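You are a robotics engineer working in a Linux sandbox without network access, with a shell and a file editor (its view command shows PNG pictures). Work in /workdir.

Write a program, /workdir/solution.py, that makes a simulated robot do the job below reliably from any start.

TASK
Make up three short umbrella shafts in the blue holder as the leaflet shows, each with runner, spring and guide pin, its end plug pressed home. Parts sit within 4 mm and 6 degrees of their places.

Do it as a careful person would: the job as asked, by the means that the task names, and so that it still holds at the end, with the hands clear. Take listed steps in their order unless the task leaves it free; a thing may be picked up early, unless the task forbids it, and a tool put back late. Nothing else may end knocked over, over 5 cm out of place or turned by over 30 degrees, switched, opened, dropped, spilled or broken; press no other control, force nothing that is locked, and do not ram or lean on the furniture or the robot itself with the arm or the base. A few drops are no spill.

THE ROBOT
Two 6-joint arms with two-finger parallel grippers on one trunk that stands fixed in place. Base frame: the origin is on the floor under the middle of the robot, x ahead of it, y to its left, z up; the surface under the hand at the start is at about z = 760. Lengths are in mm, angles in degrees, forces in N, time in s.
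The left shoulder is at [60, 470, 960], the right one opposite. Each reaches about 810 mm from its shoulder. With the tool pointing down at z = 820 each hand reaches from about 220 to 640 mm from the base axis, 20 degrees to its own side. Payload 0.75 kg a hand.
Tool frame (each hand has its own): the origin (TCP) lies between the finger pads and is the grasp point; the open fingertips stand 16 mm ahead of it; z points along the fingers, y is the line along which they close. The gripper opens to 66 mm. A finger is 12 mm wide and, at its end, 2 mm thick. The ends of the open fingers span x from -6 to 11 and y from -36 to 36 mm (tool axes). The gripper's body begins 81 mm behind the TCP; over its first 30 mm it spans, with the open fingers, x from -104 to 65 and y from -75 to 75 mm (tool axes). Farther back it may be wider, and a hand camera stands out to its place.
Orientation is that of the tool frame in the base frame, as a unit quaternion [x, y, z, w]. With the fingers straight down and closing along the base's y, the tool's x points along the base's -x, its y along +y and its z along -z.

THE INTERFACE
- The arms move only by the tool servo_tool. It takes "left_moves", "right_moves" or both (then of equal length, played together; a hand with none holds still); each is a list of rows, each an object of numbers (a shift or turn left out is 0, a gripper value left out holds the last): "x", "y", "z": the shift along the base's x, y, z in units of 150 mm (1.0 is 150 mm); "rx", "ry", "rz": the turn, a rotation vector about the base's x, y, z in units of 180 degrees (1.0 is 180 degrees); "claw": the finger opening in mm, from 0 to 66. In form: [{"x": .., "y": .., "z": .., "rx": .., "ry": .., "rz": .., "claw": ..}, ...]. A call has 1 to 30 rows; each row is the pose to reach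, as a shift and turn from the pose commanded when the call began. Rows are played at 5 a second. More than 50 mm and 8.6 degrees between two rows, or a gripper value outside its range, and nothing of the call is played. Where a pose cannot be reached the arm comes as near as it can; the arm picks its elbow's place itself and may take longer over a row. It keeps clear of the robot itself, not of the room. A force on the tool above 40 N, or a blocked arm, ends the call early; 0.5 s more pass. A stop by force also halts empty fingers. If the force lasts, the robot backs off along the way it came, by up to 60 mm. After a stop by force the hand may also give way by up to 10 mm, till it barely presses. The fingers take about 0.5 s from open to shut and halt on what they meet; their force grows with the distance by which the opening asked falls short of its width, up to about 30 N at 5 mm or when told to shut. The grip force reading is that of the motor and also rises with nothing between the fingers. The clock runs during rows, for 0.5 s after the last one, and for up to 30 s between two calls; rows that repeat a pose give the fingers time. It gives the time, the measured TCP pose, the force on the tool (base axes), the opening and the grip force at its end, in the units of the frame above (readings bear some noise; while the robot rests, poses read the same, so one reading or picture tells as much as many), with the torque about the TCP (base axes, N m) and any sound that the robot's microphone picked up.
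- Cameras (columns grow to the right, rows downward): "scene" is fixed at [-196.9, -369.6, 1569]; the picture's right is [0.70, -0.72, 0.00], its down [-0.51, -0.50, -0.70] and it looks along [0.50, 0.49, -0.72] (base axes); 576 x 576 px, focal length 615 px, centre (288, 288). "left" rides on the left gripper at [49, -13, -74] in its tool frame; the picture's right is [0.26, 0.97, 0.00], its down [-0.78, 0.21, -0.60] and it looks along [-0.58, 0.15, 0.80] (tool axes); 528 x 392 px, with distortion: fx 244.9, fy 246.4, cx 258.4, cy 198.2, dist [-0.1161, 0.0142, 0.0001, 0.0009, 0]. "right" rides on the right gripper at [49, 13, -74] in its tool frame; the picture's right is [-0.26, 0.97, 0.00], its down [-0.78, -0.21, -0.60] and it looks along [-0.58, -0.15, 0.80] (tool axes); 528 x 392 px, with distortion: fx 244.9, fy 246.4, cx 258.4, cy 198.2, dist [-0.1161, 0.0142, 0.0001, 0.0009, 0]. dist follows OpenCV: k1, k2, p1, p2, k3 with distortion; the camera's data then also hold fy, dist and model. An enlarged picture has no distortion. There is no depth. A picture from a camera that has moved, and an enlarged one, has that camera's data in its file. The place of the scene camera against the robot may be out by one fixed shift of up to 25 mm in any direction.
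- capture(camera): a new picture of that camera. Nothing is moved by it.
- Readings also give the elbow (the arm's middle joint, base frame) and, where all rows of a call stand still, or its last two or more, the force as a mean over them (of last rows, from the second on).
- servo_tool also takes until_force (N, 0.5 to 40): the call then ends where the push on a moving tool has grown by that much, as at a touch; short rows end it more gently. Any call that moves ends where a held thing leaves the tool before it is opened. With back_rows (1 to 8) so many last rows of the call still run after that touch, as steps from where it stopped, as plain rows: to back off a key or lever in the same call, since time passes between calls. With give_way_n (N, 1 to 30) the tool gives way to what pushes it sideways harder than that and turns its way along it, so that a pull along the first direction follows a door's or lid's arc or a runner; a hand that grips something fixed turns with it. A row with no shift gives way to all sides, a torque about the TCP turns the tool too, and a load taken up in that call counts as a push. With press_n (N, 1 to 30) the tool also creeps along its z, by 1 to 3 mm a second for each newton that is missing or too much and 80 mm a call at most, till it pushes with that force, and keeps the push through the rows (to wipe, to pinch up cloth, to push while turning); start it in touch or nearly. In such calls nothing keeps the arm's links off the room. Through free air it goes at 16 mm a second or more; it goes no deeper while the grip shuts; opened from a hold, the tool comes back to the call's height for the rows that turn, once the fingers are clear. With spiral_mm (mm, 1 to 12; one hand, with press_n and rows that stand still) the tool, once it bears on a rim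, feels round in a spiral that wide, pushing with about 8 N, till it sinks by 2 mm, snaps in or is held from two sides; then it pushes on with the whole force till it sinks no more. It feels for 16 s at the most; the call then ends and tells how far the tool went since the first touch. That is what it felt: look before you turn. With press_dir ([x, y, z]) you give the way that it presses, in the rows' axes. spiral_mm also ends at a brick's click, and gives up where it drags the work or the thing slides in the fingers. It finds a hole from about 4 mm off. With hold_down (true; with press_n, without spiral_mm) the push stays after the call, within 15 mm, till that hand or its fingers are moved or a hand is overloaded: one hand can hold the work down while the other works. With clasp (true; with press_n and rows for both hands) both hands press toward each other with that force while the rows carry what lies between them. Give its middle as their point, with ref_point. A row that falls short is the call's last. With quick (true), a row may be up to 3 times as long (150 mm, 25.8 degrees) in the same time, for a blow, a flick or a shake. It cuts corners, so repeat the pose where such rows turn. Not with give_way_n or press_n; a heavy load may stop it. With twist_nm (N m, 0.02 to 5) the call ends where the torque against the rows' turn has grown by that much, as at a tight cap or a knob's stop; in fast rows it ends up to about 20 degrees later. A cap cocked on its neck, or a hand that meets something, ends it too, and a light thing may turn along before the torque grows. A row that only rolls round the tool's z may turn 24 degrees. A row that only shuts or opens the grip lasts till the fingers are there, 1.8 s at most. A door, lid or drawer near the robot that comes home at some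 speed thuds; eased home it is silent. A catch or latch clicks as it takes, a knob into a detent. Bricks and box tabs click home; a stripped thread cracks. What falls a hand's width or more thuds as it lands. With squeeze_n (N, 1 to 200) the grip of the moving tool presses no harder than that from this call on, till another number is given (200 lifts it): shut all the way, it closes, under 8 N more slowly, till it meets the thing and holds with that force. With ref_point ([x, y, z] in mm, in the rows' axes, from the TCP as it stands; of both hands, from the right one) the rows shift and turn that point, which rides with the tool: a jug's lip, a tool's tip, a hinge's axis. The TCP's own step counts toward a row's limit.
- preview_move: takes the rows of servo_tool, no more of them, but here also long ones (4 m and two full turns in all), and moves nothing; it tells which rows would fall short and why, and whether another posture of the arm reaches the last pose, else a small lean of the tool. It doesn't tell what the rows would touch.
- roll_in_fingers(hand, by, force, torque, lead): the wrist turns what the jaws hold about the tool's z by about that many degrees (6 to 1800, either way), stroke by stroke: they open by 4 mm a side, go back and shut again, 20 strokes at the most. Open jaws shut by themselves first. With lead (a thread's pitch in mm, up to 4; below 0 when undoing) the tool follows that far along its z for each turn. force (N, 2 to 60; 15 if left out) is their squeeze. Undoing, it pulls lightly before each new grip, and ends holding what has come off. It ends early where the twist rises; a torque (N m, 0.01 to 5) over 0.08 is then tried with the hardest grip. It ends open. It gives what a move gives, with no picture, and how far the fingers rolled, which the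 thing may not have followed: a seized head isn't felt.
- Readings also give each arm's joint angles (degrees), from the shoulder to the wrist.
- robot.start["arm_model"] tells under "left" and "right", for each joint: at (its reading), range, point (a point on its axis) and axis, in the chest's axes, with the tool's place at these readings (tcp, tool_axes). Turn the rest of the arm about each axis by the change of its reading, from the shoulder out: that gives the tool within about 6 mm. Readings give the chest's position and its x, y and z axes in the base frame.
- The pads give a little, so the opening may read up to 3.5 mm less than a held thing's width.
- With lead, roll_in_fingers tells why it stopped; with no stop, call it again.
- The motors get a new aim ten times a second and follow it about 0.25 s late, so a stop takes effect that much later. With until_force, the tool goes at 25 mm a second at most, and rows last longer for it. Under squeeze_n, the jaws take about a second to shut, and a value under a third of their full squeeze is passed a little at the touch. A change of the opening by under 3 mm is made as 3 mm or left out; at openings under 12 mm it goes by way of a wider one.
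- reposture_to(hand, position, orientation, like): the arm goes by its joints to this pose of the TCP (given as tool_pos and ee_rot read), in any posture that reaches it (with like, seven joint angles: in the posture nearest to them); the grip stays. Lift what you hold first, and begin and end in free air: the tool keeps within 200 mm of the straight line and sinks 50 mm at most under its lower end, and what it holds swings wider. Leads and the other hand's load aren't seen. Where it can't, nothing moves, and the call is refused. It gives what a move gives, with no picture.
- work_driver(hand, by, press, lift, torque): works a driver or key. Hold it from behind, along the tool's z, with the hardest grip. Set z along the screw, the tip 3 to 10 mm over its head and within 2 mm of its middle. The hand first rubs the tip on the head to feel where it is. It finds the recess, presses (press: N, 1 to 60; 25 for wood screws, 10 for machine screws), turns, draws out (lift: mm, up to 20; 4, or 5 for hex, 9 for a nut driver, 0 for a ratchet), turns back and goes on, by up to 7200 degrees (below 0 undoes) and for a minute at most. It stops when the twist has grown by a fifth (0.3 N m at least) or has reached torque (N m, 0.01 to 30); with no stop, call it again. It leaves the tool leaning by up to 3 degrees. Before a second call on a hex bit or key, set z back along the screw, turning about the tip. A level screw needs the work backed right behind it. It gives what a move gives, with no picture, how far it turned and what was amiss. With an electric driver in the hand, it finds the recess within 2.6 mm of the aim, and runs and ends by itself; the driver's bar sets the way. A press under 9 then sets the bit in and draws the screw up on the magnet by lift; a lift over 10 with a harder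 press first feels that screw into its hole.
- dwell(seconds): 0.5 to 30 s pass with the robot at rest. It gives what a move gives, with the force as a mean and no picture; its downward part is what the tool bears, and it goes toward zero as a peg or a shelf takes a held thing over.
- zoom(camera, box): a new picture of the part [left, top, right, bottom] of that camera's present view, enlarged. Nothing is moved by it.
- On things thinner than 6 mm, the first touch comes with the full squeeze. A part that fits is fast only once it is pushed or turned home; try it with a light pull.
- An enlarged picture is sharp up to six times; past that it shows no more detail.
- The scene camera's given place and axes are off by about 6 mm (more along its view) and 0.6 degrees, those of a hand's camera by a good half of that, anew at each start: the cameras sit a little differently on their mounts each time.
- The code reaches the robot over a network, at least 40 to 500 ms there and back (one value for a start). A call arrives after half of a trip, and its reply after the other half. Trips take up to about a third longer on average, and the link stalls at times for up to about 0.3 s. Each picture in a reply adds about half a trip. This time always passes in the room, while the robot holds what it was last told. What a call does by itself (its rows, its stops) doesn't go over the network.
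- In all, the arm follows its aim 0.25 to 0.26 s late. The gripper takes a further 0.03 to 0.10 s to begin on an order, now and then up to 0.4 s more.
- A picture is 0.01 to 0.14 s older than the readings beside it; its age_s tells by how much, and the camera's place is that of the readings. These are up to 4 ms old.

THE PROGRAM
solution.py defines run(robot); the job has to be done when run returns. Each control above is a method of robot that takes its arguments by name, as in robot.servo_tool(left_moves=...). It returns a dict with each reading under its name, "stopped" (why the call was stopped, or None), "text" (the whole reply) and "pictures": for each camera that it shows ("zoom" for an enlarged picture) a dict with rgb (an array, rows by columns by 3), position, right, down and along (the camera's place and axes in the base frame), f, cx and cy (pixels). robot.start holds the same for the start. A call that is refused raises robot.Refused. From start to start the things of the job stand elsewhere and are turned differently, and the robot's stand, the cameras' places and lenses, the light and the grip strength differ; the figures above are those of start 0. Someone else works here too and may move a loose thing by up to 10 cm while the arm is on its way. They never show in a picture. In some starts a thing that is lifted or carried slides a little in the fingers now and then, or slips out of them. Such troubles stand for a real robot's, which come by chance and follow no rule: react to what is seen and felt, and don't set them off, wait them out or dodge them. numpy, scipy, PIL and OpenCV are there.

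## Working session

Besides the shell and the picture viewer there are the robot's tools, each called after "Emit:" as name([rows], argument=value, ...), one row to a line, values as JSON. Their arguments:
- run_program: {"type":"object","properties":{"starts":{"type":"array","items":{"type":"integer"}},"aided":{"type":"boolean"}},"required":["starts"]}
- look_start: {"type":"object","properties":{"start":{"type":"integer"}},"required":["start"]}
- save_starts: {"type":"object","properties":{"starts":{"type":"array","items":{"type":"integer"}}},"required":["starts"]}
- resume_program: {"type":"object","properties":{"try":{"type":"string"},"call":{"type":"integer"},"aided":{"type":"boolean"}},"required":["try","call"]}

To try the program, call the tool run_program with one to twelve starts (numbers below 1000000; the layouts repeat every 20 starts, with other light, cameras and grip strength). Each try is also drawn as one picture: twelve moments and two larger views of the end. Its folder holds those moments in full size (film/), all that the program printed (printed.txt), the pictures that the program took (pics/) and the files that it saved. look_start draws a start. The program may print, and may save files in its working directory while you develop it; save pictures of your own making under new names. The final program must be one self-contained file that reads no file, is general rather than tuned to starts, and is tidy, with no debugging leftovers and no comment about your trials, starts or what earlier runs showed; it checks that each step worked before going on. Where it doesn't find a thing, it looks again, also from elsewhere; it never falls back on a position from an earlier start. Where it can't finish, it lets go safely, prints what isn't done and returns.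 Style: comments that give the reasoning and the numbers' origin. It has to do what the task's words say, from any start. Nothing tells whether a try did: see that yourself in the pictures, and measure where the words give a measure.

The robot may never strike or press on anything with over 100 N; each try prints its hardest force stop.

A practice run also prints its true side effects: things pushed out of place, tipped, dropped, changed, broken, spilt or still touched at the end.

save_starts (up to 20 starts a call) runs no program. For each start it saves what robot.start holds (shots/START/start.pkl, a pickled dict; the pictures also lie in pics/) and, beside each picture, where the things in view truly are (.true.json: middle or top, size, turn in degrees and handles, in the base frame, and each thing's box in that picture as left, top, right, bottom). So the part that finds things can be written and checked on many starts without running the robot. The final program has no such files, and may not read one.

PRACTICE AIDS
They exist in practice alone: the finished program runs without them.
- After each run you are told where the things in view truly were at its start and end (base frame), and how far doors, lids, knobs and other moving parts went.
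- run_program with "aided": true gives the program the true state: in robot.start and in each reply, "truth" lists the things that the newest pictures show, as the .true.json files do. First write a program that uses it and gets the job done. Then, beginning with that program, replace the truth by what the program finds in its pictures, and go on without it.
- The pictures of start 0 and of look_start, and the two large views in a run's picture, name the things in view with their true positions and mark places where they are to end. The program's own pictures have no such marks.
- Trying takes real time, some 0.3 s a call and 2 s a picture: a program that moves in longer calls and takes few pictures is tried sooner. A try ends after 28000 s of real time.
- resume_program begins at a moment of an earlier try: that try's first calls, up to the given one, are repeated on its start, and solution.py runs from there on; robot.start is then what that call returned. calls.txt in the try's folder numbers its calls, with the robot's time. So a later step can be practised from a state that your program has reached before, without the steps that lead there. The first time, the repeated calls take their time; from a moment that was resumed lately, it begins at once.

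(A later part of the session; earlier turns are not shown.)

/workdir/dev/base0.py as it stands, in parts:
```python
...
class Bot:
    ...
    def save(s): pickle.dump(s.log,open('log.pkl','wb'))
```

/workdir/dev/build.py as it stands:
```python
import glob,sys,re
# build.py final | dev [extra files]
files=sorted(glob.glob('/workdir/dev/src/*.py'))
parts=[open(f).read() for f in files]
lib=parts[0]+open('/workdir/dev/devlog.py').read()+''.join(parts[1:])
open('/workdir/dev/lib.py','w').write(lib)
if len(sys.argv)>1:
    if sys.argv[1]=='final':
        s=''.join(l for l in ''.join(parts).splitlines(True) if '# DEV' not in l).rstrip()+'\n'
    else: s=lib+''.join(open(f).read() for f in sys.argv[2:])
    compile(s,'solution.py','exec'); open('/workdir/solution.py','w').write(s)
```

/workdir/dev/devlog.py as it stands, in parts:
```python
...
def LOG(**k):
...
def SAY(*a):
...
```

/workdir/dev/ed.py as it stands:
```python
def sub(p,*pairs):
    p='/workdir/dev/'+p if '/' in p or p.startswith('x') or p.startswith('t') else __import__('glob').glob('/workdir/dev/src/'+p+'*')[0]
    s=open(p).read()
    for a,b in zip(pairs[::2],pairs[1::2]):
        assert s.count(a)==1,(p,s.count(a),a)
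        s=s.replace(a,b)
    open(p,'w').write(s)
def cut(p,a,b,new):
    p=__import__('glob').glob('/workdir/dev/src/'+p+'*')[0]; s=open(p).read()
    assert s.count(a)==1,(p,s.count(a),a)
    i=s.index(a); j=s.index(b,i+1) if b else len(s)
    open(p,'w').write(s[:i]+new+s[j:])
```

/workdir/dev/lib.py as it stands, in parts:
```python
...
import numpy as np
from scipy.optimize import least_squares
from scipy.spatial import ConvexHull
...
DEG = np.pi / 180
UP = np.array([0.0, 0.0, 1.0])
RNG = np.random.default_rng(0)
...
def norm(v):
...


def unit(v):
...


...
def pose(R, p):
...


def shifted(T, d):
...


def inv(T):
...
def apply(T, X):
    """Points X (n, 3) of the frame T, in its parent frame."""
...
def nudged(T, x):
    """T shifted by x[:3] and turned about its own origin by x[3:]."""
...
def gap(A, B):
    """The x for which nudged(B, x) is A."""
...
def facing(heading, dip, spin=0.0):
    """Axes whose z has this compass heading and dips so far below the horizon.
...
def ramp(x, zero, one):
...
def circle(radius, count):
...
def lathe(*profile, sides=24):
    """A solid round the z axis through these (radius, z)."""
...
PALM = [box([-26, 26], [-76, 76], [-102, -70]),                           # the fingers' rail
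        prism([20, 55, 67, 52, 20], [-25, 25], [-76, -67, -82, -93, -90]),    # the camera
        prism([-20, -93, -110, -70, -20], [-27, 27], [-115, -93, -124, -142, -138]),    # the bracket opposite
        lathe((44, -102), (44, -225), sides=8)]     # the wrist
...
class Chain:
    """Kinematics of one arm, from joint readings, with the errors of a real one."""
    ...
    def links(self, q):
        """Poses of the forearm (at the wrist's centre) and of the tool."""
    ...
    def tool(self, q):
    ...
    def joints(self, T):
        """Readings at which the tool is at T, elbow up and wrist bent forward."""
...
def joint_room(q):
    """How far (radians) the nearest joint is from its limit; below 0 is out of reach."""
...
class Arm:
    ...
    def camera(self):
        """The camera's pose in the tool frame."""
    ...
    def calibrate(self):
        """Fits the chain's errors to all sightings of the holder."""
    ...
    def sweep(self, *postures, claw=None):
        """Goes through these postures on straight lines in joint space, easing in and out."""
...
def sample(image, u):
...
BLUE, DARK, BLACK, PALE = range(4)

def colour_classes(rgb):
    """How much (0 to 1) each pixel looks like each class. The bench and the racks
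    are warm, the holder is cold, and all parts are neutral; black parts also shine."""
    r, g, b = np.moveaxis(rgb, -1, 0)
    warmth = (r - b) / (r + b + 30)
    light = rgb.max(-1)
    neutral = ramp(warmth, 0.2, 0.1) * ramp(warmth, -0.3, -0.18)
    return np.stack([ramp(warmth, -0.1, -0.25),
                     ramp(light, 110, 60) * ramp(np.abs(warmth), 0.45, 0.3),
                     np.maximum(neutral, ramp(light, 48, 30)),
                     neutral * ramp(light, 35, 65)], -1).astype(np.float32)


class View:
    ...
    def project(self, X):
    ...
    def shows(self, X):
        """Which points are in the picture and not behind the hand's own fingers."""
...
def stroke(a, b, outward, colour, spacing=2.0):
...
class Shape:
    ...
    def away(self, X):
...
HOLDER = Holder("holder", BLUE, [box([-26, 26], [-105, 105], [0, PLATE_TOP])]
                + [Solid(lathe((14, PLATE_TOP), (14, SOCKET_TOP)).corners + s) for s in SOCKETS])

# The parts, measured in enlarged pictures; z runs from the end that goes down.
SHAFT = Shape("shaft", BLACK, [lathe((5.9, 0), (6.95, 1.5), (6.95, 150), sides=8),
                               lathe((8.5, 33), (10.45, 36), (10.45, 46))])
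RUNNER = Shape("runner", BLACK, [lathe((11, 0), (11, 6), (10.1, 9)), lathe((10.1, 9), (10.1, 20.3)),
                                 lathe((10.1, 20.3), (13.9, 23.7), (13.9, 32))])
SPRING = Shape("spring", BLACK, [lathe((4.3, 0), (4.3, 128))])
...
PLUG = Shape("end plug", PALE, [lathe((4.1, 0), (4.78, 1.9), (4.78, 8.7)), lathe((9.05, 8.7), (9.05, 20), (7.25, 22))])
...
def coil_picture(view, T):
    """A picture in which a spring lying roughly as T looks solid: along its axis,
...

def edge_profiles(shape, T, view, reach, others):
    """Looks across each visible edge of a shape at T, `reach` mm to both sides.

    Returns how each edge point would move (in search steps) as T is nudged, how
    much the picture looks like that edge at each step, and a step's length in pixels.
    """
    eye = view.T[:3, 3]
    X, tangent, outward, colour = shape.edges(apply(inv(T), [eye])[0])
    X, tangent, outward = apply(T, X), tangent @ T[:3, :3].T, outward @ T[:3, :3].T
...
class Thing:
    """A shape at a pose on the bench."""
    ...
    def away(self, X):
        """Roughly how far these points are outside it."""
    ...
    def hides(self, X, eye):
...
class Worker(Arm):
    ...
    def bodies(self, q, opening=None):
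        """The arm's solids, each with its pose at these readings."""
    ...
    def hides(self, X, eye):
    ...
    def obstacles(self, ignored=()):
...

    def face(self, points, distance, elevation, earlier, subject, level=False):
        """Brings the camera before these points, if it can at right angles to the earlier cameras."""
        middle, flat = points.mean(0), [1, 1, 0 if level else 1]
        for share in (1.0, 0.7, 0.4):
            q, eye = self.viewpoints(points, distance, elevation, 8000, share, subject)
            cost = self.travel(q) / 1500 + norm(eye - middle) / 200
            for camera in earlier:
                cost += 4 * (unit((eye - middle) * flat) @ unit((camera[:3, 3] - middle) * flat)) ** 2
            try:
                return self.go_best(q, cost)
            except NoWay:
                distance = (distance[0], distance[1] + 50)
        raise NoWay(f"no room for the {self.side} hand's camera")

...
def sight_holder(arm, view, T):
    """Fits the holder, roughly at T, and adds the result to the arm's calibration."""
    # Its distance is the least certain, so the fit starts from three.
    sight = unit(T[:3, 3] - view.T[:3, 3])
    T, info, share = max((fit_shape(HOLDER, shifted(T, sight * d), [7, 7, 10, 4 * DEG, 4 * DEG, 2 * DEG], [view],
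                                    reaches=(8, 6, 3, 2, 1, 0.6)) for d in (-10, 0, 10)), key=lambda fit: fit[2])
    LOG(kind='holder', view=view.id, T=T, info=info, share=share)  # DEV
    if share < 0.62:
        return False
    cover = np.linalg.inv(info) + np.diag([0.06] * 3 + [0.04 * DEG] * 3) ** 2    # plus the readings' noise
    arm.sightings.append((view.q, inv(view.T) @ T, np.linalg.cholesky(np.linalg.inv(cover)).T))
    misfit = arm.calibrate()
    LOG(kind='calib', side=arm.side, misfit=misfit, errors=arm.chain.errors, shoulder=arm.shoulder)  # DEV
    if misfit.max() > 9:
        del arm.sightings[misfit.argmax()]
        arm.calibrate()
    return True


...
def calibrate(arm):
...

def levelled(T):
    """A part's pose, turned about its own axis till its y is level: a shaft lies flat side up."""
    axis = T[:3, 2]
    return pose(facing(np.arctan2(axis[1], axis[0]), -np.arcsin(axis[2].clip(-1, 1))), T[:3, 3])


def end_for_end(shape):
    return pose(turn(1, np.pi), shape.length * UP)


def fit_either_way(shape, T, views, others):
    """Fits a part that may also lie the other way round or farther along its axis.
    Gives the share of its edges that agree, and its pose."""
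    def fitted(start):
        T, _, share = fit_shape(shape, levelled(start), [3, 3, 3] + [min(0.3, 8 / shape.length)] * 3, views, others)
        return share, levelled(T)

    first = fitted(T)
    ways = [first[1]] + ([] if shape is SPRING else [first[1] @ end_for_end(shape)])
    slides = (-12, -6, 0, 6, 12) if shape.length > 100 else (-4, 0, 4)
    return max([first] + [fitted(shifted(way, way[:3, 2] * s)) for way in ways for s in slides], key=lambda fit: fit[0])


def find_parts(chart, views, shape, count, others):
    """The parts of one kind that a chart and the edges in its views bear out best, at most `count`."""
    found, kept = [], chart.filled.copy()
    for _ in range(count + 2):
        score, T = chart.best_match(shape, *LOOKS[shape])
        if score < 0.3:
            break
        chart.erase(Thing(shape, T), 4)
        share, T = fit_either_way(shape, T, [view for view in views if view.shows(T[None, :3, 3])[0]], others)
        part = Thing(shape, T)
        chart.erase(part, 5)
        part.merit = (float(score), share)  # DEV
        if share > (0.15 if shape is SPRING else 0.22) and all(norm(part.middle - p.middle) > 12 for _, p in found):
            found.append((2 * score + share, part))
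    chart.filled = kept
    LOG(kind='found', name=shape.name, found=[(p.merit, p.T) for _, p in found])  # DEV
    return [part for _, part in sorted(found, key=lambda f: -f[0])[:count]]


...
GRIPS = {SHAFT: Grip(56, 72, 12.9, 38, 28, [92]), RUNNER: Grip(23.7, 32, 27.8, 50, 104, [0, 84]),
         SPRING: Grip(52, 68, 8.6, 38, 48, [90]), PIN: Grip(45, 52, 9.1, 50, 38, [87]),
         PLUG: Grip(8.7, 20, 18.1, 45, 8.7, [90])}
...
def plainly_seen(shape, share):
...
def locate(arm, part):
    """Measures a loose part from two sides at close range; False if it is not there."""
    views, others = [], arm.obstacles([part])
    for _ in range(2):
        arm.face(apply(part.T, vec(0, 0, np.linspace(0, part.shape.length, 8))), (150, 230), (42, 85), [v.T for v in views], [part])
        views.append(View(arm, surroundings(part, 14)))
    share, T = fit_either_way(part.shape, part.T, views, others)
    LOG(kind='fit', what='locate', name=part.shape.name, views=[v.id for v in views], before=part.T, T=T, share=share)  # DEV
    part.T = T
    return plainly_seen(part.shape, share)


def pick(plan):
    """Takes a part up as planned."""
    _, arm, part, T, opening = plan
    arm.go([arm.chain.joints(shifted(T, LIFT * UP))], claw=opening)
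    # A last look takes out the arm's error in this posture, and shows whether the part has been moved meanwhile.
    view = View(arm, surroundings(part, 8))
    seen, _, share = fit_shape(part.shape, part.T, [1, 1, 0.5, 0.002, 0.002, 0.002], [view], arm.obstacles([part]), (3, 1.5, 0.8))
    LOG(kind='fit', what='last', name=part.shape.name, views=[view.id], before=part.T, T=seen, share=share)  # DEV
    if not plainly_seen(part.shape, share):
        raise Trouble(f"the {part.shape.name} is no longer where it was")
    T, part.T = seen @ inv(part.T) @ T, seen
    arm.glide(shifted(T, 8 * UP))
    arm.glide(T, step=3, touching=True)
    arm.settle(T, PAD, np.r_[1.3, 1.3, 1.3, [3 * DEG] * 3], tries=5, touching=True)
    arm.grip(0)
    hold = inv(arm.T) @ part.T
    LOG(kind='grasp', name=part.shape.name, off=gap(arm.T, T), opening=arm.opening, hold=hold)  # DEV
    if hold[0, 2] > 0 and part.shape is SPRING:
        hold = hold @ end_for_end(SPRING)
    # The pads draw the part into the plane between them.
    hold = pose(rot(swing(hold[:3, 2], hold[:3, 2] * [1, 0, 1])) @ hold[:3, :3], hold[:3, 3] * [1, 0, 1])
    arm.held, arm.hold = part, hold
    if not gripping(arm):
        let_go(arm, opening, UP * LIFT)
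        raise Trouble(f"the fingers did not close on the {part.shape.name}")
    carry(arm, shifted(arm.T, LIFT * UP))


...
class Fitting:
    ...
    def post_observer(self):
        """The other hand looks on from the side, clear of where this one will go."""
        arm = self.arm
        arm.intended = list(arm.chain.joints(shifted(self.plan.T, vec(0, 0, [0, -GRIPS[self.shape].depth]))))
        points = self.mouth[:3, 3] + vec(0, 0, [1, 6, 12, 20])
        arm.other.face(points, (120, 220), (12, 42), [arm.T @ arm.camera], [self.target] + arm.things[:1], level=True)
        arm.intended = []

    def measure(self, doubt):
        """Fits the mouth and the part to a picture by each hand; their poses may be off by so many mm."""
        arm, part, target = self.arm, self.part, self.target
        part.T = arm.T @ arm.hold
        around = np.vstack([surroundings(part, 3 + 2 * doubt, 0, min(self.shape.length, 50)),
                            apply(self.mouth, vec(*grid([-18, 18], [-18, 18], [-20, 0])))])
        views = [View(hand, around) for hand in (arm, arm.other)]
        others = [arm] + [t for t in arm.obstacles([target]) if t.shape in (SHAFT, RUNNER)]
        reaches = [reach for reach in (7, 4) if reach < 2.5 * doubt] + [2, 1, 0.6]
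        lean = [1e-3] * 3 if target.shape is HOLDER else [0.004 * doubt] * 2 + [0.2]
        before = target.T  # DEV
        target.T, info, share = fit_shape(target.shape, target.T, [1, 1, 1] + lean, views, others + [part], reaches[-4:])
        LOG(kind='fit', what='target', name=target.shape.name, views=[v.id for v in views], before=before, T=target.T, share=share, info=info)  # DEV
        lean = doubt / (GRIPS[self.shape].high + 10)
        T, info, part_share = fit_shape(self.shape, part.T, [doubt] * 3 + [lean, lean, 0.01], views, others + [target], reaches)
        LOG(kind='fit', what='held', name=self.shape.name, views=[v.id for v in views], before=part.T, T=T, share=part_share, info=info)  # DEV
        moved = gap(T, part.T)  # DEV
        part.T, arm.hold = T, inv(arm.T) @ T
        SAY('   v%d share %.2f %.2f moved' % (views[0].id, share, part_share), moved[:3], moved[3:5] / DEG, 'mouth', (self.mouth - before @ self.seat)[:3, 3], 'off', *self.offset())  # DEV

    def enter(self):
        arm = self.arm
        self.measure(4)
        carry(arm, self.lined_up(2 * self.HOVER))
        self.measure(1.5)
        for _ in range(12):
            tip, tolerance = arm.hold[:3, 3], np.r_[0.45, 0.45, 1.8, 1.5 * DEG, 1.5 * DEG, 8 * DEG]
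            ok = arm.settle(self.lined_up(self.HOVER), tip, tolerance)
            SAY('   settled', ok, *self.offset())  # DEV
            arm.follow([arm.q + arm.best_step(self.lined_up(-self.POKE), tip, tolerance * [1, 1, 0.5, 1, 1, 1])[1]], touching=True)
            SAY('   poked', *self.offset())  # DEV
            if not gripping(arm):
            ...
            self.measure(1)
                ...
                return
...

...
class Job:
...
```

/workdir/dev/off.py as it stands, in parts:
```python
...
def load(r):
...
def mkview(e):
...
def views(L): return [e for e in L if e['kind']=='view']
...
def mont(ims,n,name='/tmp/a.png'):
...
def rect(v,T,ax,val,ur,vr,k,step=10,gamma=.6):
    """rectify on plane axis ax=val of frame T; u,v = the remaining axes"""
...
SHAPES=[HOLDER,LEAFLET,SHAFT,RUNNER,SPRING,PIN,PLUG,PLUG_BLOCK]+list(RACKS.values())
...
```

View /tmp/a.png

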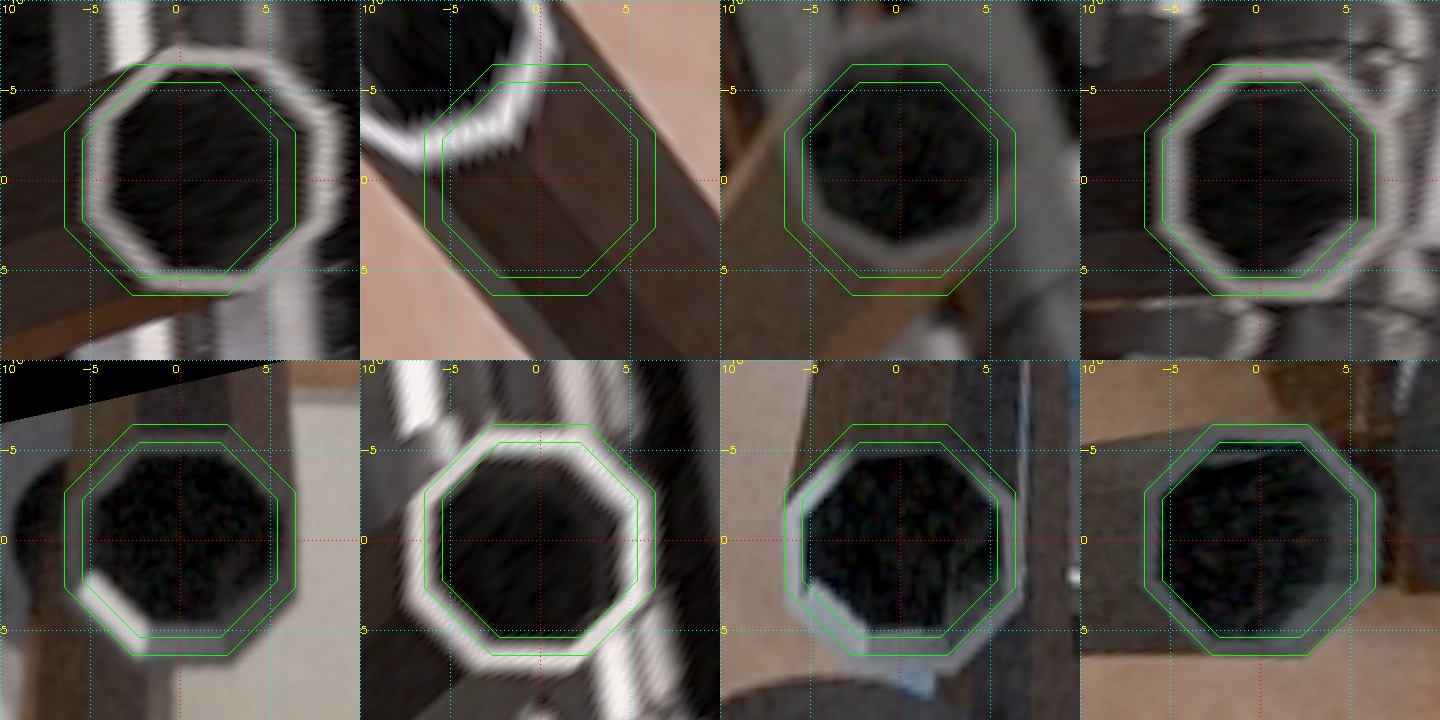

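```bash
cd /workdir/dev; python3 - <<'EOF'
from ed import *
sub('30','''def colour_classes(rgb):''','''def warmth_of(rgb):
    return (rgb[..., 0] - rgb[..., 2]) / (rgb[..., 0] + rgb[..., 2] + 30)


def colour_classes(rgb):''','''    r, g, b = np.moveaxis(rgb, -1, 0)
    warmth = (r - b) / (r + b + 30)
    light = rgb.max(-1)
''','''    warmth, light = warmth_of(rgb), rgb.max(-1)
''')
cut('33','# The parts, measured','RUNNER = ','''class Tube(Shape):
    """An eight-sided tube. From above, its dark bore tells it from black things behind it."""

    def edges(self, eye):
        bore = circle(5.41, 8) + self.length * UP
        sides = [stroke(a, b, unit((a + b) * [1, 1, 0]), DARK, 0.5) for a, b in zip(bore, np.roll(bore, 1, 0))]
        from_above = unit(eye - self.length * UP)[2] > 0.15
        return [np.concatenate(a) for a in zip(super().edges(eye), *(sides if from_above else []))]


# The parts, measured in enlarged pictures; z runs from the end that goes down.
SHAFT = Tube("shaft", BLACK, [lathe((5.9, 0), (7.0, 1.5), (7.0, 150), sides=8), lathe((8.5, 33), (10.45, 36), (10.45, 46))])
''')
cut('35','def edge_profiles(','def edge_profiles_END' if 0 else None,'''def edge_look(inner, outer, colour):
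    """How much (0 to 1) two colours look like the inside and the outside of an edge of this class."""
    own_in, own_out = (colour_classes(side)[np.arange(len(colour)), :, colour] for side in (inner, outer))
    # Light off the bench tints the parts' sides, but they stay colder or darker than it is.
    colder = ramp(warmth_of(outer) - warmth_of(inner), 0.04, 0.12) * ramp(warmth_of(inner), 0.24, 0.17)
    darker = ramp(inner.max(-1) / (outer.max(-1) + 1), 0.8, 0.55) * ramp(inner.max(-1), 80, 55)
    trust = np.array([[0, 0], [0, 1], [0.8, 0.6], [0.8, 0]])[colour]    # in these two signs, for each class
    return np.max([own_in * (1 - 0.5 * own_out), trust[:, :1] * colder, trust[:, 1:] * darker], 0)


def edge_profiles(shape, T, view, reach, others):
    """Looks across each visible edge of a shape at T, `reach` mm to both sides.

    Returns how each edge point would move (in search steps) as T is nudged, how
    much the picture looks like that edge at each step, and a step's length in pixels.
    """
    eye = view.T[:3, 3]
    X, tangent, outward, colour = shape.edges(apply(inv(T), [eye])[0])
    X, tangent, outward = apply(T, X), tangent @ T[:3, :3].T, outward @ T[:3, :3].T
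    keep = view.shows(X)
    for other in others:
        if other is not view.arm:
            keep &= ~other.hides(X, eye)
    if keep.sum() < 5:
        return np.zeros((0, 6)), np.zeros((0, 2 * STEPS + 1)), np.zeros(0)
    X, tangent, outward, colour = X[keep], tangent[keep], outward[keep], colour[keep]
    u = view.project(X)
    along = unit(view.project(X + 0.01 * tangent) - u)
    across = along[:, ::-1] * [-1, 1]
    across *= np.sign(np.sum(across * (view.project(X + 0.01 * outward) - u), 1) + 1e-12)[:, None]
    pull = np.stack([np.sum((view.project(X + 0.01 * e) - u) * across, 1) / 0.01 for e in np.eye(3)], 1)
    step = np.maximum(reach * norm(pull), 3) / STEPS
    line = u[:, None] + np.arange(-STEPS, STEPS + 1)[:, None] * (across * step[:, None])[:, None]
    half = (across * np.maximum(step, 1.1)[:, None])[:, None]
    tone, coils = coil_picture(view, T) if shape is SPRING else (view.tone, None)
    change = sum(sample(tone, line + k * along[:, None] + half)
                 - sample(tone, line + k * along[:, None] - half) for k in (-2, 0, 2)) / 3
    contrast = np.maximum(norm(change) - 4, 0)    # 4 is the cameras' grain
    inner, outer = (sample(view.rgb if coils is None else coils, line + k * half) for k in (-2, 2))
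    look = edge_look(inner, outer, colour) if coils is None else inner * (1 - 0.5 * outer)
    score = contrast / (contrast + 14) * (0.15 + 0.85 * cv2.dilate(look, np.ones((1, 5), np.uint8)))
    return np.c_[pull, np.cross(X - T[:3, 3], pull)] / step[:, None], score, step


STEPS = 12


class Fit(collections.namedtuple("Fit", "T info hits shifts")):
    """A pose and its information matrix. For each view: how well each
    visible edge point agrees, and how far off that view has the shape."""

    @property
    def share(self):
        hits = np.concatenate(self.hits)
        return hits.sum() / max(len(hits), 30)

    @property
    def support(self):
        """Unlike the share, this does not favour a pose that hides its edges."""
        return np.sum(np.concatenate(self.hits) - 0.3)


def fit_shape(shape, T, spread, views, others=(), reaches=(4, 2, 1, 0.6)):
    """Fits a shape's pose to its edges in these views, starting from T.

    `spread` is the expected error of T (mm and radians, as in nudged). As the calibration is
    good to about 0.7 mm, each of several views may have the shape shifted by that much.
    """
    start, size = T, 6 + 3 * len(views)
    spread = np.r_[spread, np.full(size - 6, 0.7 if len(views) > 1 else 1e-3)]
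    prior, shifts = np.diag(spread ** -2.0), np.zeros((len(views), 3))
    for reach in reaches:
        profiles = [edge_profiles(shape, shifted(T, d), view, reach, others) for view, d in zip(views, shifts)]
        counts = [len(profile[0]) for profile in profiles]
        if sum(counts) < 12:
            return Fit(start, prior[:6, :6], [np.zeros(1)] * max(len(views), 1), 0 * shifts)
        J, score, step = map(np.concatenate, zip(*profiles))
        J = np.c_[J, block_diag(*(profile[0][:, :3] for profile in profiles))]
        rows, offset, x = np.arange(len(J)), np.r_[gap(T, start), shifts.ravel()], np.zeros(size)
        if reach > 1.5:
            # Far out, the nearest edge is often a wrong one: try many poses and keep the best.
            cover = np.linalg.inv(prior + J.T @ J / len(J) / (0.4 * STEPS) ** 2)
            for width in (2.0, 1.2, 0.7):
                trials = x + RNG.standard_normal((500, size)) @ np.linalg.cholesky(cover).T * width / 2
                soft = cv2.GaussianBlur(np.pad(score, ((0, 0), (1, 1))), (13, 1), width)
                soft[:, [0, -1]] = 0
                at = np.clip(np.rint(trials @ J.T).astype(int) + STEPS + 1, 0, 2 * STEPS + 2)
                merit = soft[rows, at].mean(1) - 0.002 * np.sum(((offset + trials) / spread) ** 2, 1)
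                x = trials[np.argsort(-merit)[:6]].mean(0)
        left, mid, right = score[:, :-2], score[:, 1:-1], score[:, 2:]
        peak = np.where((mid >= left) & (mid > right), mid, 0)
        where = np.arange(1 - STEPS, STEPS) + np.clip(
            0.5 * (left - right) / np.minimum(left - 2 * mid + right, -1e-9), -0.5, 0.5)
        noise = np.maximum(0.6 / step, 0.7)    # in steps
        for _ in range(6):
            miss = where - (J @ x)[:, None]
            pick = np.argmax(peak / (1 + (miss / (4 * noise[:, None])) ** 2), 1)
            miss, strength = miss[rows, pick], ramp(peak[rows, pick], 0.08, 0.45)
            weight = strength / (1 + (miss / noise) ** 2) / noise ** 2
            # Neighbouring points share their errors, so each counts for a fifth.
            info = J.T @ (J * weight[:, None]) / 5
            x = x + np.linalg.solve(info + prior, J.T @ (weight * miss) / 5 - prior @ (offset + x))
        T, shifts = nudged(T, x[:6]), shifts + x[6:].reshape(-1, 3)
    return Fit(T, (info + prior)[:6, :6], np.split(strength * (np.abs(miss) < 2 * noise), np.cumsum(counts)[:-1]), shifts)


''')
sub('00','from scipy.optimize','from scipy.linalg import block_diag\nfrom scipy.optimize')
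cut('45','    T, info, share = max((fit_shape','    misfit = arm.calibrate()\n    LOG','''    fit = max((fit_shape(HOLDER, shifted(T, sight * d), [7, 7, 10, 4 * DEG, 4 * DEG, 2 * DEG], [view],
                         reaches=(8, 6, 3, 2, 1, 0.6)) for d in (-10, 0, 10)), key=lambda fit: fit.share)
    LOG(kind='holder', view=view.id, T=fit.T, info=fit.info, share=fit.share)  # DEV
    if fit.share < 0.62:
        return False
    cover = np.linalg.inv(fit.info) + np.diag([0.06] * 3 + [0.04 * DEG] * 3) ** 2    # plus the readings' noise
    arm.sightings.append((view.q, inv(view.T) @ fit.T, np.linalg.cholesky(np.linalg.inv(cover)).T))
''')
cut('50','def levelled(T):','def end_for_end','''def levelled(T):
    """A part's pose, turned about its own axis till its y is level: a shaft lies flat side up."""
    axis = T[:3, 2]
    return pose(facing(np.arctan2(axis[1], axis[0]), -np.arcsin(axis[2].clip(-1, 1))), T[:3, 3])


''')
cut('50','def fit_either_way(','def find_parts','''def fit_either_way(shape, T, views, others, slides=(0,)):
    """Fits a part that may also lie the other way round, or so much farther along its axis."""
    def fitted(start):
        fit = fit_shape(shape, levelled(start), [3, 3, 3] + [min(0.3, 8 / shape.length)] * 3, views, others)
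        return fit._replace(T=levelled(fit.T))

    first = fitted(T)
    ways = [first.T] + ([] if shape is SPRING else [first.T @ end_for_end(shape)])
    if shape is PLUG:    # its head alone looks much the same either way up
        ways.append(shifted(ways[1], 7 * first.T[:3, 2]))
    return max([first] + [fitted(shifted(way, way[:3, 2] * s)) for way in ways for s in slides], key=lambda fit: fit.support)


''')
sub('50','''        share, T = fit_either_way(shape, T, [view for view in views if view.shows(T[None, :3, 3])[0]], others)
        part = Thing(shape, T)''','''        fit = fit_either_way(shape, T, [view for view in views if view.shows(T[None, :3, 3])[0]], others)
        part, share = Thing(shape, fit.T), fit.share''')
sub('60','''    share, T = fit_either_way(part.shape, part.T, views, others)
    LOG(kind='fit', what='locate', name=part.shape.name, views=[v.id for v in views], before=part.T, T=T, share=share)  # DEV
    part.T = T
    return plainly_seen(part.shape, share)''','''    fit = fit_either_way(part.shape, part.T, views, others, (-12, -6, 0, 6, 12) if part.shape.length > 100 else (-4, 0, 4))
    LOGFIT('locate', part, views, fit, others)  # DEV
    part.T = fit.T
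    return plainly_seen(part.shape, fit.share)''',
'''    seen, _, share = fit_shape(part.shape, part.T, [1, 1, 0.5, 0.002, 0.002, 0.002], [view], arm.obstacles([part]), (3, 1.5, 0.8))
    LOG(kind='fit', what='last', name=part.shape.name, views=[view.id], before=part.T, T=seen, share=share)  # DEV
    if not plainly_seen(part.shape, share):''','''    fit = fit_shape(part.shape, part.T, [1, 1, 0.5] + [0.5 / part.shape.length] * 3, [view], arm.obstacles([part]), (3, 1.5, 0.8))
    LOGFIT('last', part, [view], fit, arm.obstacles([part]))  # DEV
    if not plainly_seen(part.shape, 1.5 * fit.share):''','T, part.T = seen @ inv(part.T) @ T, seen','T, part.T = fit.T @ inv(part.T) @ T, fit.T',
'[v.T for v in views], [part])','[v.T for v in views], [part])',", level=True)",")")
cut('60','        lean = [1e-3] * 3 if target','    def enter(self)','''        spread = [1e-3] * 3 + [1e-5] * 3 if target.shape is HOLDER else [0.3] * 3 + [0.004 * doubt] * 2 + [0.2]
        before = target.T  # DEV
        mouth = fit_shape(target.shape, target.T, spread, views, others + [part], reaches[-4:])
        LOGFIT('target', target, views, mouth, others + [part])  # DEV
        target.T = mouth.T
        for view, shift in zip(views, mouth.shifts):
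            view.T = shifted(view.T, -shift)
        lean = doubt / (GRIPS[self.shape].high + 10)
        held = fit_shape(self.shape, part.T, [doubt] * 3 + [lean, lean, 0.01], views, others + [target], reaches)
        LOGFIT('held', part, views, held, others + [target])  # DEV
        moved = gap(held.T, part.T)  # DEV
        part.T, arm.hold = held.T, inv(arm.T) @ held.T
        SAY('   v%d' % views[0].id, SHARES(mouth), SHARES(held), 'moved', moved[:3], moved[3:5] / DEG, 'mouth', (self.mouth - before @ self.seat)[:3, 3], 'off', *self.offset())  # DEV

''')
sub('40','earlier, subject, level=False):','earlier, subject):','''"""Brings the camera before these points, if it can at right angles to the earlier cameras."""
        middle, flat = points.mean(0), [1, 1, 0 if level else 1]''','''"""Brings the camera before a row of points: square to it, and a quarter turn round it from the earlier cameras."""
        middle, axis = points.mean(0), unit(points[-1] - points[0])''',
'''norm(eye - middle) / 200
''','''norm(eye - middle) / 200 + 3 * (unit(eye - middle) @ axis) ** 4
''','''(unit((eye - middle) * flat) @ unit((camera[:3, 3] - middle) * flat)) ** 2''','''(unit(np.cross(eye - middle, axis)) @ unit(np.cross(camera[:3, 3] - middle, axis))) ** 2''')
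EOF
cat >> devlog.py <<'EOF'
def SHARES(fit): return '/'.join('%d' % (100 * h.mean()) if len(h) else '-' for h in fit.hits)
def LOGFIT(what, part, views, fit, others):
    near = [o for o in others if not isinstance(o, Thing) or (o.shape.name != 'keep-out' and o.away(part.middle) < 150)]
    LOG(kind='fit', what=what, name=part.shape.name, views=[v.id for v in views], cams=[v.T for v in views], before=part.T, T=fit.T, share=fit.share, shares=SHARES(fit), shifts=fit.shifts, info=fit.info,
        others=[[(s.corners, o.T) for s in o.shape.solids] if isinstance(o, Thing) else [(s.corners, T) for s, T in o.bodies(o.q)] for o in near], sides=[getattr(o, 'side', None) for o in near])


EOF
cat > t11.py <<'EOF'
from off import *
S={s.name:s for s in SHAPES}; ims=[]
for r,ids in (('16_22',(120,153,152,131,130,142)),('15_27',(90,101))):
    L=load(r); V={e['id']:e for e in views(L)}
    for i in ids:
        e,h=[e for e in L if e['kind']=='fit' and i in e['views']]; vs=[mkview(V[j]) for j in e['views']]; v=vs[e['views'].index(i)]
        fs=[fit_shape(SHAFT,e['before'],[.3]*3+[.016,.016,.2],vs,[Thing(S[h['name']],h['T'])]) for _ in range(3)]; f=fs[0]
        print(i,[(SHARES(f),Thing(SHAFT,f.T).at(150)) for f in fs],f.shifts.ravel())
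        im=rect(v,shifted(f.T,f.shifts[vs.index(v)]),2,150,(-10,10),(-10,10),12,5)
        for R in (7,5.41): cv2.polylines(im,[np.int32((circle(R,8)[:,:2]+10)*12)],True,(0,255,0))
        ims.append(im)
mont(ims,4)
L=load('16_24'); V={e['id']:e for e in views(L)}; e=[e for e in L if e['kind']=='fit' and 40 in e['views']][0]
f=fit_either_way(SHAFT,e['before'],[mkview(V[j]) for j in e['views']],[],(-12,-6,0,6,12)); print(f.T[:3,3],SHARES(f),f.shifts)
EOF
python3 t11.py
```

```text
120 [('68/67', array([ -1.44, -69.8 , 157.84])), ('66/66', array([ -1.45, -69.79, 157.84])), ('66/66', array([ -1.44, -69.8 , 157.84]))] [ 0.36  0.11 -0.37 -0.32 -0.61  1.03]
153 [('51/96', array([ -0.22, -69.48, 158.12])), ('57/90', array([ -0.25, -69.01, 158.15])), ('54/96', array([ -0.2 , -69.4 , 158.12]))] [ 0.4   0.75 -0.4   0.11 -1.02  1.68]
152 [('52/95', array([ -0.21, -69.46, 158.12])), ('58/91', array([ -0.25, -69.  , 158.15])), ('51/96', array([ -0.22, -69.48, 158.12]))] [ 0.39  0.73 -0.41  0.11 -1.02  1.68]
131 [('62/68', array([  0.3 ,   0.46, 158.76])), ('60/68', array([  0.31,   0.44, 158.76])), ('59/68', array([  0.31,   0.43, 158.76]))] [ 0.02 -0.15 -0.57  0.1  -0.33 -0.18]
130 [('61/69', array([  0.3 ,   0.42, 158.76])), ('60/68', array([  0.31,   0.42, 158.76])), ('59/69', array([  0.3 ,   0.42, 158.76]))] [-0.   -0.15 -0.54  0.11 -0.32 -0.2 ]
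142 [('73/85', array([  1.39,  71.07, 157.83])), ('74/84', array([  1.38,  71.07, 157.83])), ('74/84', array([  1.38,  71.07, 157.83]))] [ 0.39  0.25 -0.6  -0.2  -0.2  -0.07]
90 [('84/65', array([ -0.13, -69.84, 158.01])), ('83/65', array([ -0.12, -69.86, 158.01])), ('84/65', array([ -0.12, -69.83, 158.  ]))] [-0.37  0.42 -0.71  0.08 -0.61  0.76]
101 [('87/87', array([  0.75,   0.48, 158.08])), ('87/87', array([  0.74,   0.48, 158.07])), ('86/86', array([  0.61,   0.3 , 157.97]))] [ 0.01  0.06 -0.14 -0.27 -0.12  0.57]
[-139.    330.7    21.32] 88/85 [[-0.58  0.64  0.14]
 [ 0.58 -0.63 -0.14]]
```

View /tmp/a.png

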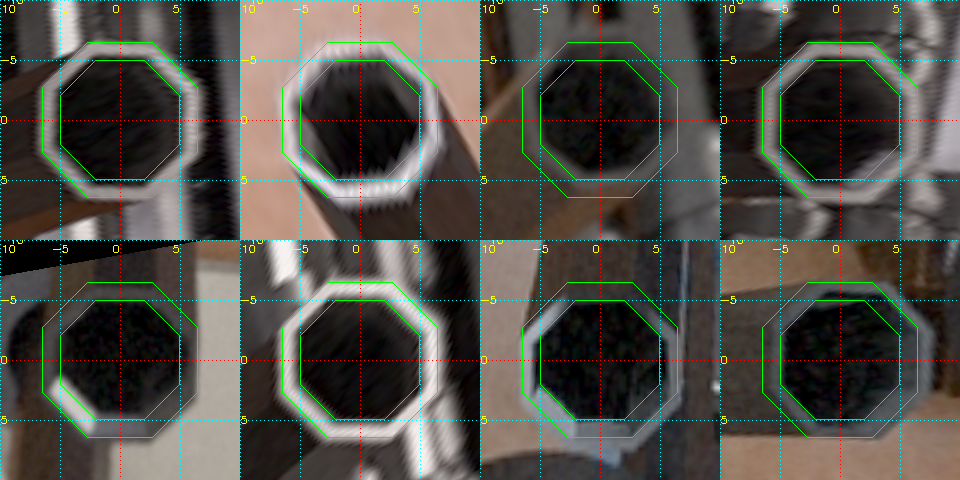

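```bash
cd /workdir/dev; cat > x6.py <<'EOF'
def run(robot):
    job = Job(robot); n = 0
    for a in job.arms: a.sweep(a.parked[0])
    a = job.arms[0]
    T0 = a.nominal.tool(a.aim)
    T = pose(facing(RNG.uniform(-1.2, 1, 5000), RNG.uniform(15, 90, 5000) * DEG, RNG.choice([0, np.pi], 5000) + RNG.normal(0, .5, 5000)), RNG.uniform([220, -150, 775], [400, 280, 1050], (5000, 3)))
    q = a.nominal.joints(T); w = a.nominal.links(q)[0][:, :3, 3]
    k = np.flatnonzero((joint_room(q) > 0) & (w[:, 0] < 250) & (w[:, 0] > 130))[:250]
    for i in k:
        s = gap(T[i], T0) / ([150] * 3 + [np.pi] * 3)
        r = robot.preview_move(left_moves=[dict(zip(("x", "y", "z", "rx", "ry", "rz"), s.tolist()))])
        LOG(kind='probe', q=q[i], T=T[i], text=r['text'])
EOF
python3 build.py dev x6.py
```

```text
(no output)
```

Emit:
run_program(starts=[27], aided=true)

```text
start 27: the program ran to its end; ended at 23 s after 252 calls; force stops 0; side effects: none; picture: runs/017_start27/film.png
truly, at the start (base frame, mm): short shaft middle [281.0, 279.0, 780.0], turned -8.0 degrees; wide runner middle [478.0, 113.0, 776.0], turned 105.0 degrees; short spring middle [261.0, -191.0, 780.0], turned 8.0 degrees; white guide pin middle [432.0, -124.0, 790.0], turned -88.0 degrees; short shaft middle [317.0, 274.0, 780.0], turned -8.0 degrees; wide runner middle [333.0, -15.0, 776.0], turned -92.0 degrees; short spring middle [298.0, -186.0, 780.0], turned 8.0 degrees; white guide pin middle [433.0, -169.0, 790.0], turned -88.0 degrees; short shaft middle [354.0, 268.0, 780.0], turned -8.0 degrees; wide runner middle [266.0, -50.0, 776.0], turned 169.0 degrees; short spring middle [335.0, -180.0, 780.0], turned 8.0 degrees; white guide pin middle [435.0, -214.0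, 790.0], turned -88.0 degrees; grey end plug middle [355.0, 71.0, 769.0], turned -152.0 degrees; grey end plug middle [269.0, 65.0, 778.0], turned -97.0 degrees; grey end plug middle [329.0, -86.0, 769.0], turned 64.0 degrees; wooden spring rest middle [298.0, -186.0, 771.0], turned -82.0 degrees
truly, at the end (base frame, mm): short shaft middle [281.0, 279.0, 780.0], turned -8.0 degrees; wide runner middle [478.0, 113.0, 776.0], turned 105.0 degrees; short spring middle [261.0, -191.0, 780.0], turned 8.0 degrees; white guide pin middle [432.0, -124.0, 790.0], turned -88.0 degrees; short shaft middle [317.0, 274.0, 780.0], turned -8.0 degrees; wide runner middle [333.0, -15.0, 776.0], turned -92.0 degrees; short spring middle [298.0, -186.0, 780.0], turned 8.0 degrees; white guide pin middle [433.0, -169.0, 790.0], turned -88.0 degrees; short shaft middle [354.0, 268.0, 780.0], turned -8.0 degrees; wide runner middle [266.0, -50.0, 776.0], turned 169.0 degrees; short spring middle [335.0, -180.0, 780.0], turned 8.0 degrees; white guide pin middle [435.0, -214.0, 790.0], turned -88.0 degrees; grey end plug middle [355.0, 71.0, 769.0], turned -152.0 degrees; grey end plug middle [269.0, 65.0, 778.0], turned -97.0 degrees; grey end plug middle [329.0, -86.0, 769.0], turned 64.0 degrees; leaflet middle [492.0, 370.0, 893.0], turned -91.0 degrees
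```

```bash
cd /workdir/dev; cat > t10.py <<'EOF'
from off import *
import re
P=[e for e in load(17) if e['kind']=='probe']; c=collections.Counter(re.sub(r'[-\d.]+','#',e['text'])[:230] for e in P)
for k,v in c.most_common(8): print(v,k)
ch=Chain(np.array([60.,470,960])); ims=[np.full((700,400,3),255,np.uint8) for _ in range(3)]
for e in P:
    F,T=ch.links(e['q']); bad="robot's body" in e['text']; col=(255,0,0) if bad else (0,150,0); w=F[:3,3]
    X=np.concatenate([apply(T,s.corners) for s in PALM[:3]]); x=X[X[:,0].argmin()]
    cv2.circle(ims[0],(int(w[0]),int(w[1]+300)),3,col,-1); cv2.circle(ims[1],(int(w[0]),int(1400-w[2])),3,col,-1); cv2.circle(ims[2],(int(w[0]),int(x[0])),3,col,-1)
for im in ims: im[::100]=200; im[:,::50]=200
mont(ims,3)
EOF
python3 t10.py
```

```text
201 every row is in reach
34 left hand would fall short: row # (row #: joint # at its end (# is at the shoulder); short by # mm and # degrees; another posture of the arm reaches the last pose)
8 left hand would fall short: row # (row #: the arm would meet the robot's body; short by # mm and # degrees; no clear posture reaches the last pose from here; it does with the tool turned by [#, #, #] degrees about the base axes)
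4 left hand would fall short: row # (row #: joint # at its end (# is at the shoulder); short by # mm and # degrees; no clear posture reaches the last pose from here; it does with the tool turned by [#, #, #] degrees about the base a
3 left hand would fall short: row # (row #: the arm can't take that pose from this posture; short by # mm and # degrees; another posture of the arm reaches the last pose)
```

View /tmp/a.png

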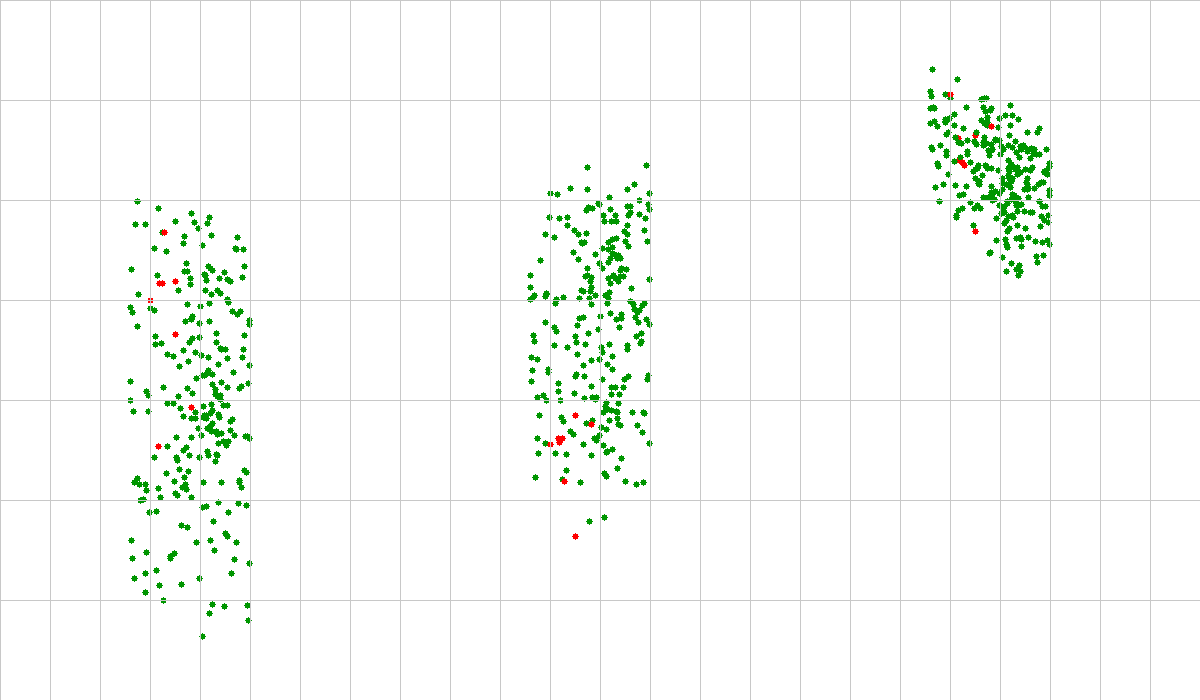

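```bash
cd /workdir/dev; cat > t10.py <<'EOF'
from off import *
import re
P=[e for e in load(17) if e['kind']=='probe']
ch=Chain(np.array([60.,470,960])); rows=[]
P.append(dict(q=np.radians([-70.04,35.99,94.89,46.75,47.4,76.65]),text="robot's body; short by 3.0 mm and"))
for e in P:
    F,T=ch.links(e['q']); bad="robot's body" in e['text']
    if not bad and 'every' not in e['text']: continue
    lo=[(lambda X:X[X[:,2].argmin()].round())(apply(T,s.corners)) for s in PALM[:3]]
    rows.append((min(l[2] for l in lo),bad,np.degrees(e['q']).round(),T[:3,3].round(),*lo,re.findall(r'short by [\d.]+',e['text']),re.findall(r'\[.*\]',e['text'])))
rows.sort(key=lambda r:r[0])
for k,r in enumerate(rows):
    if r[1] or k<14: print(k,*r)
EOF
python3 t10.py; python3 -c "
from PIL import Image; import glob
f=sorted(glob.glob('/workdir/runs/016_start22/film/*')); print(f); Image.open('/workdir/runs/016_start22/film.png').save('/tmp/a.png')"
```

```text
0 755.0 True [ -75.   51.   92.   90.   63. -104.] [361.  27. 791.] [270. -15. 755.] [261.  51. 757.] [253.  -2. 833.] ['short by 10.0'] ['[-4.0, 9.0, -11.0]']
1 788.0 False [ -52.   27.  134.  141.   36. -155.] [380. 178. 793.] [279. 146. 806.] [276. 210. 788.] [294. 184. 875.] [] []
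2 788.0 False [-72.  35. 113.  99.  61.  34.] [367.  92. 849.] [299. 175. 848.] [305. 123. 894.] [216. 132. 788.] [] []
3 789.0 False [ -79.   58.   62.   71.   47. -146.] [ 315. -135.  811.] [240. -63. 789.] [ 227. -119.  801.] [238. -64. 870.] [] []
4 790.0 False [ -61.   27.  131.   90.   45. -115.] [355. 229. 792.] [268. 167. 790.] [265. 226. 791.] [275. 183. 869.] [] []
5 790.0 True [-79.  58.  61.  65.  95.  85.] [329.  24. 853.] [280. -64. 820.] [283. -38. 883.] [181. -23. 790.] ['short by 26.0'] ['[4.0, -13.0, -7.0]']
6 790.0 False [ -70.   38.  103.   54.   58. -140.] [329. 131. 781.] [232. 166. 807.] [242. 111. 790.] [256. 131. 876.] [] []
7 795.0 False [-65.  32. 116.  67.  70.  18.] [363. 232. 834.] [257. 239. 827.] [296. 223. 882.] [256. 160. 795.] [] []
8 798.0 False [-78.  54.  69.  89.  56.  47.] [ 347. -106.  866.] [290. -18. 845.] [291. -57. 902.] [200. -63. 798.] [] []
9 798.0 False [ -66.   44.   92.  115.   27. -141.] [380. -55. 816.] [361.  49. 820.] [305.  22. 798.] [325.  23. 888.] [] []
10 800.0 False [-67.  36. 103.  57.  65. -80.] [354. 159. 814.] [276.  88. 800.] [266. 143. 817.] [288.  84. 880.] [] []
11 805.0 False [-82.  59.  60.  70.  65. -82.] [311. -98. 829.] [ 215. -140.  809.] [208. -74. 805.] [ 208. -118.  887.] [] []
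12 805.0 False [ -77.   61.   50.   31.   97. -113.] [272.  17. 794.] [270. -88. 813.] [221. -57. 805.] [256. -57. 887.] [] []
13 810.0 False [-78.  38.  97.  59.  54. -93.] [295.  45. 805.] [208. -15. 813.] [205.  43. 810.] [220.   7. 890.] [] []
15 813.0 True [-79.  42.  87.  46.  42.  73.] [255. -38. 790.] [207.  51. 823.] [235.   0. 860.] [132.   9. 813.] ['short by 41.0'] ['[2.0, 15.0, -2.0]']
17 816.0 True [ -78.   44.   81.   38.   60. -107.] [263.   1. 789.] [215. -83. 832.] [185. -35. 816.] [224. -34. 896.] ['short by 25.0'] ['[-10.0, 9.0, -5.0]']
18 817.0 True [ -73.   23.  123.   39.   38. -110.] [234. 162. 777.] [191.  79. 829.] [160. 127. 817.] [212. 128. 890.] ['short by 24.0'] ['[-2.0, 15.0, 1.0]']
22 827.0 True [-78.  44.  81.  63.  83.  73.] [328.  51. 873.] [274. -40. 860.] [281.  -1. 916.] [175.  -2. 827.] ['short by 14.0'] ['[-8.0, 11.0, -6.0]']
25 831.0 True [-70.  36.  95.  47.  47.  77.] [327.  48. 807.] [268. -29. 850.] [301.  23. 881.] [198.  19. 831.] ['short by 3.0'] []
29 835.0 True [-70.  27. 112.  40.  51.  64.] [283. 148. 803.] [253.  56. 846.] [273. 114. 877.] [172.  81. 835.] ['short by 5.0'] ['[-12.0, 7.0, -5.0]']
34 840.0 True [-77.  42.  79.  27.  87.   1.] [246.  82. 827.] [155.  28. 840.] [193.  62. 887.] [202. -43. 845.] ['short by 5.0'] ['[-2.0, 13.0, 7.0]']
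['/workdir/runs/016_start22/film/00_0s.png', '/workdir/runs/016_start22/film/01_51s.png', '/workdir/runs/016_start22/film/02_95s.png', '/workdir/runs/016_start22/film/03_157s.png', '/workdir/runs/016_start22/film/04_229s.png', '/workdir/runs/016_start22/film/05_362s.png', '/workdir/runs/016_start22/film/06_449s.png', '/workdir/runs/016_start22/film/07_615s.png', '/workdir/runs/016_start22/film/08_855s.png', '/workdir/runs/016_start22/film/09_1057s.png', '/workdir/runs/016_start22/film/10_1240s.png', '/workdir/runs/016_start22/film/11_1399s.png']
```

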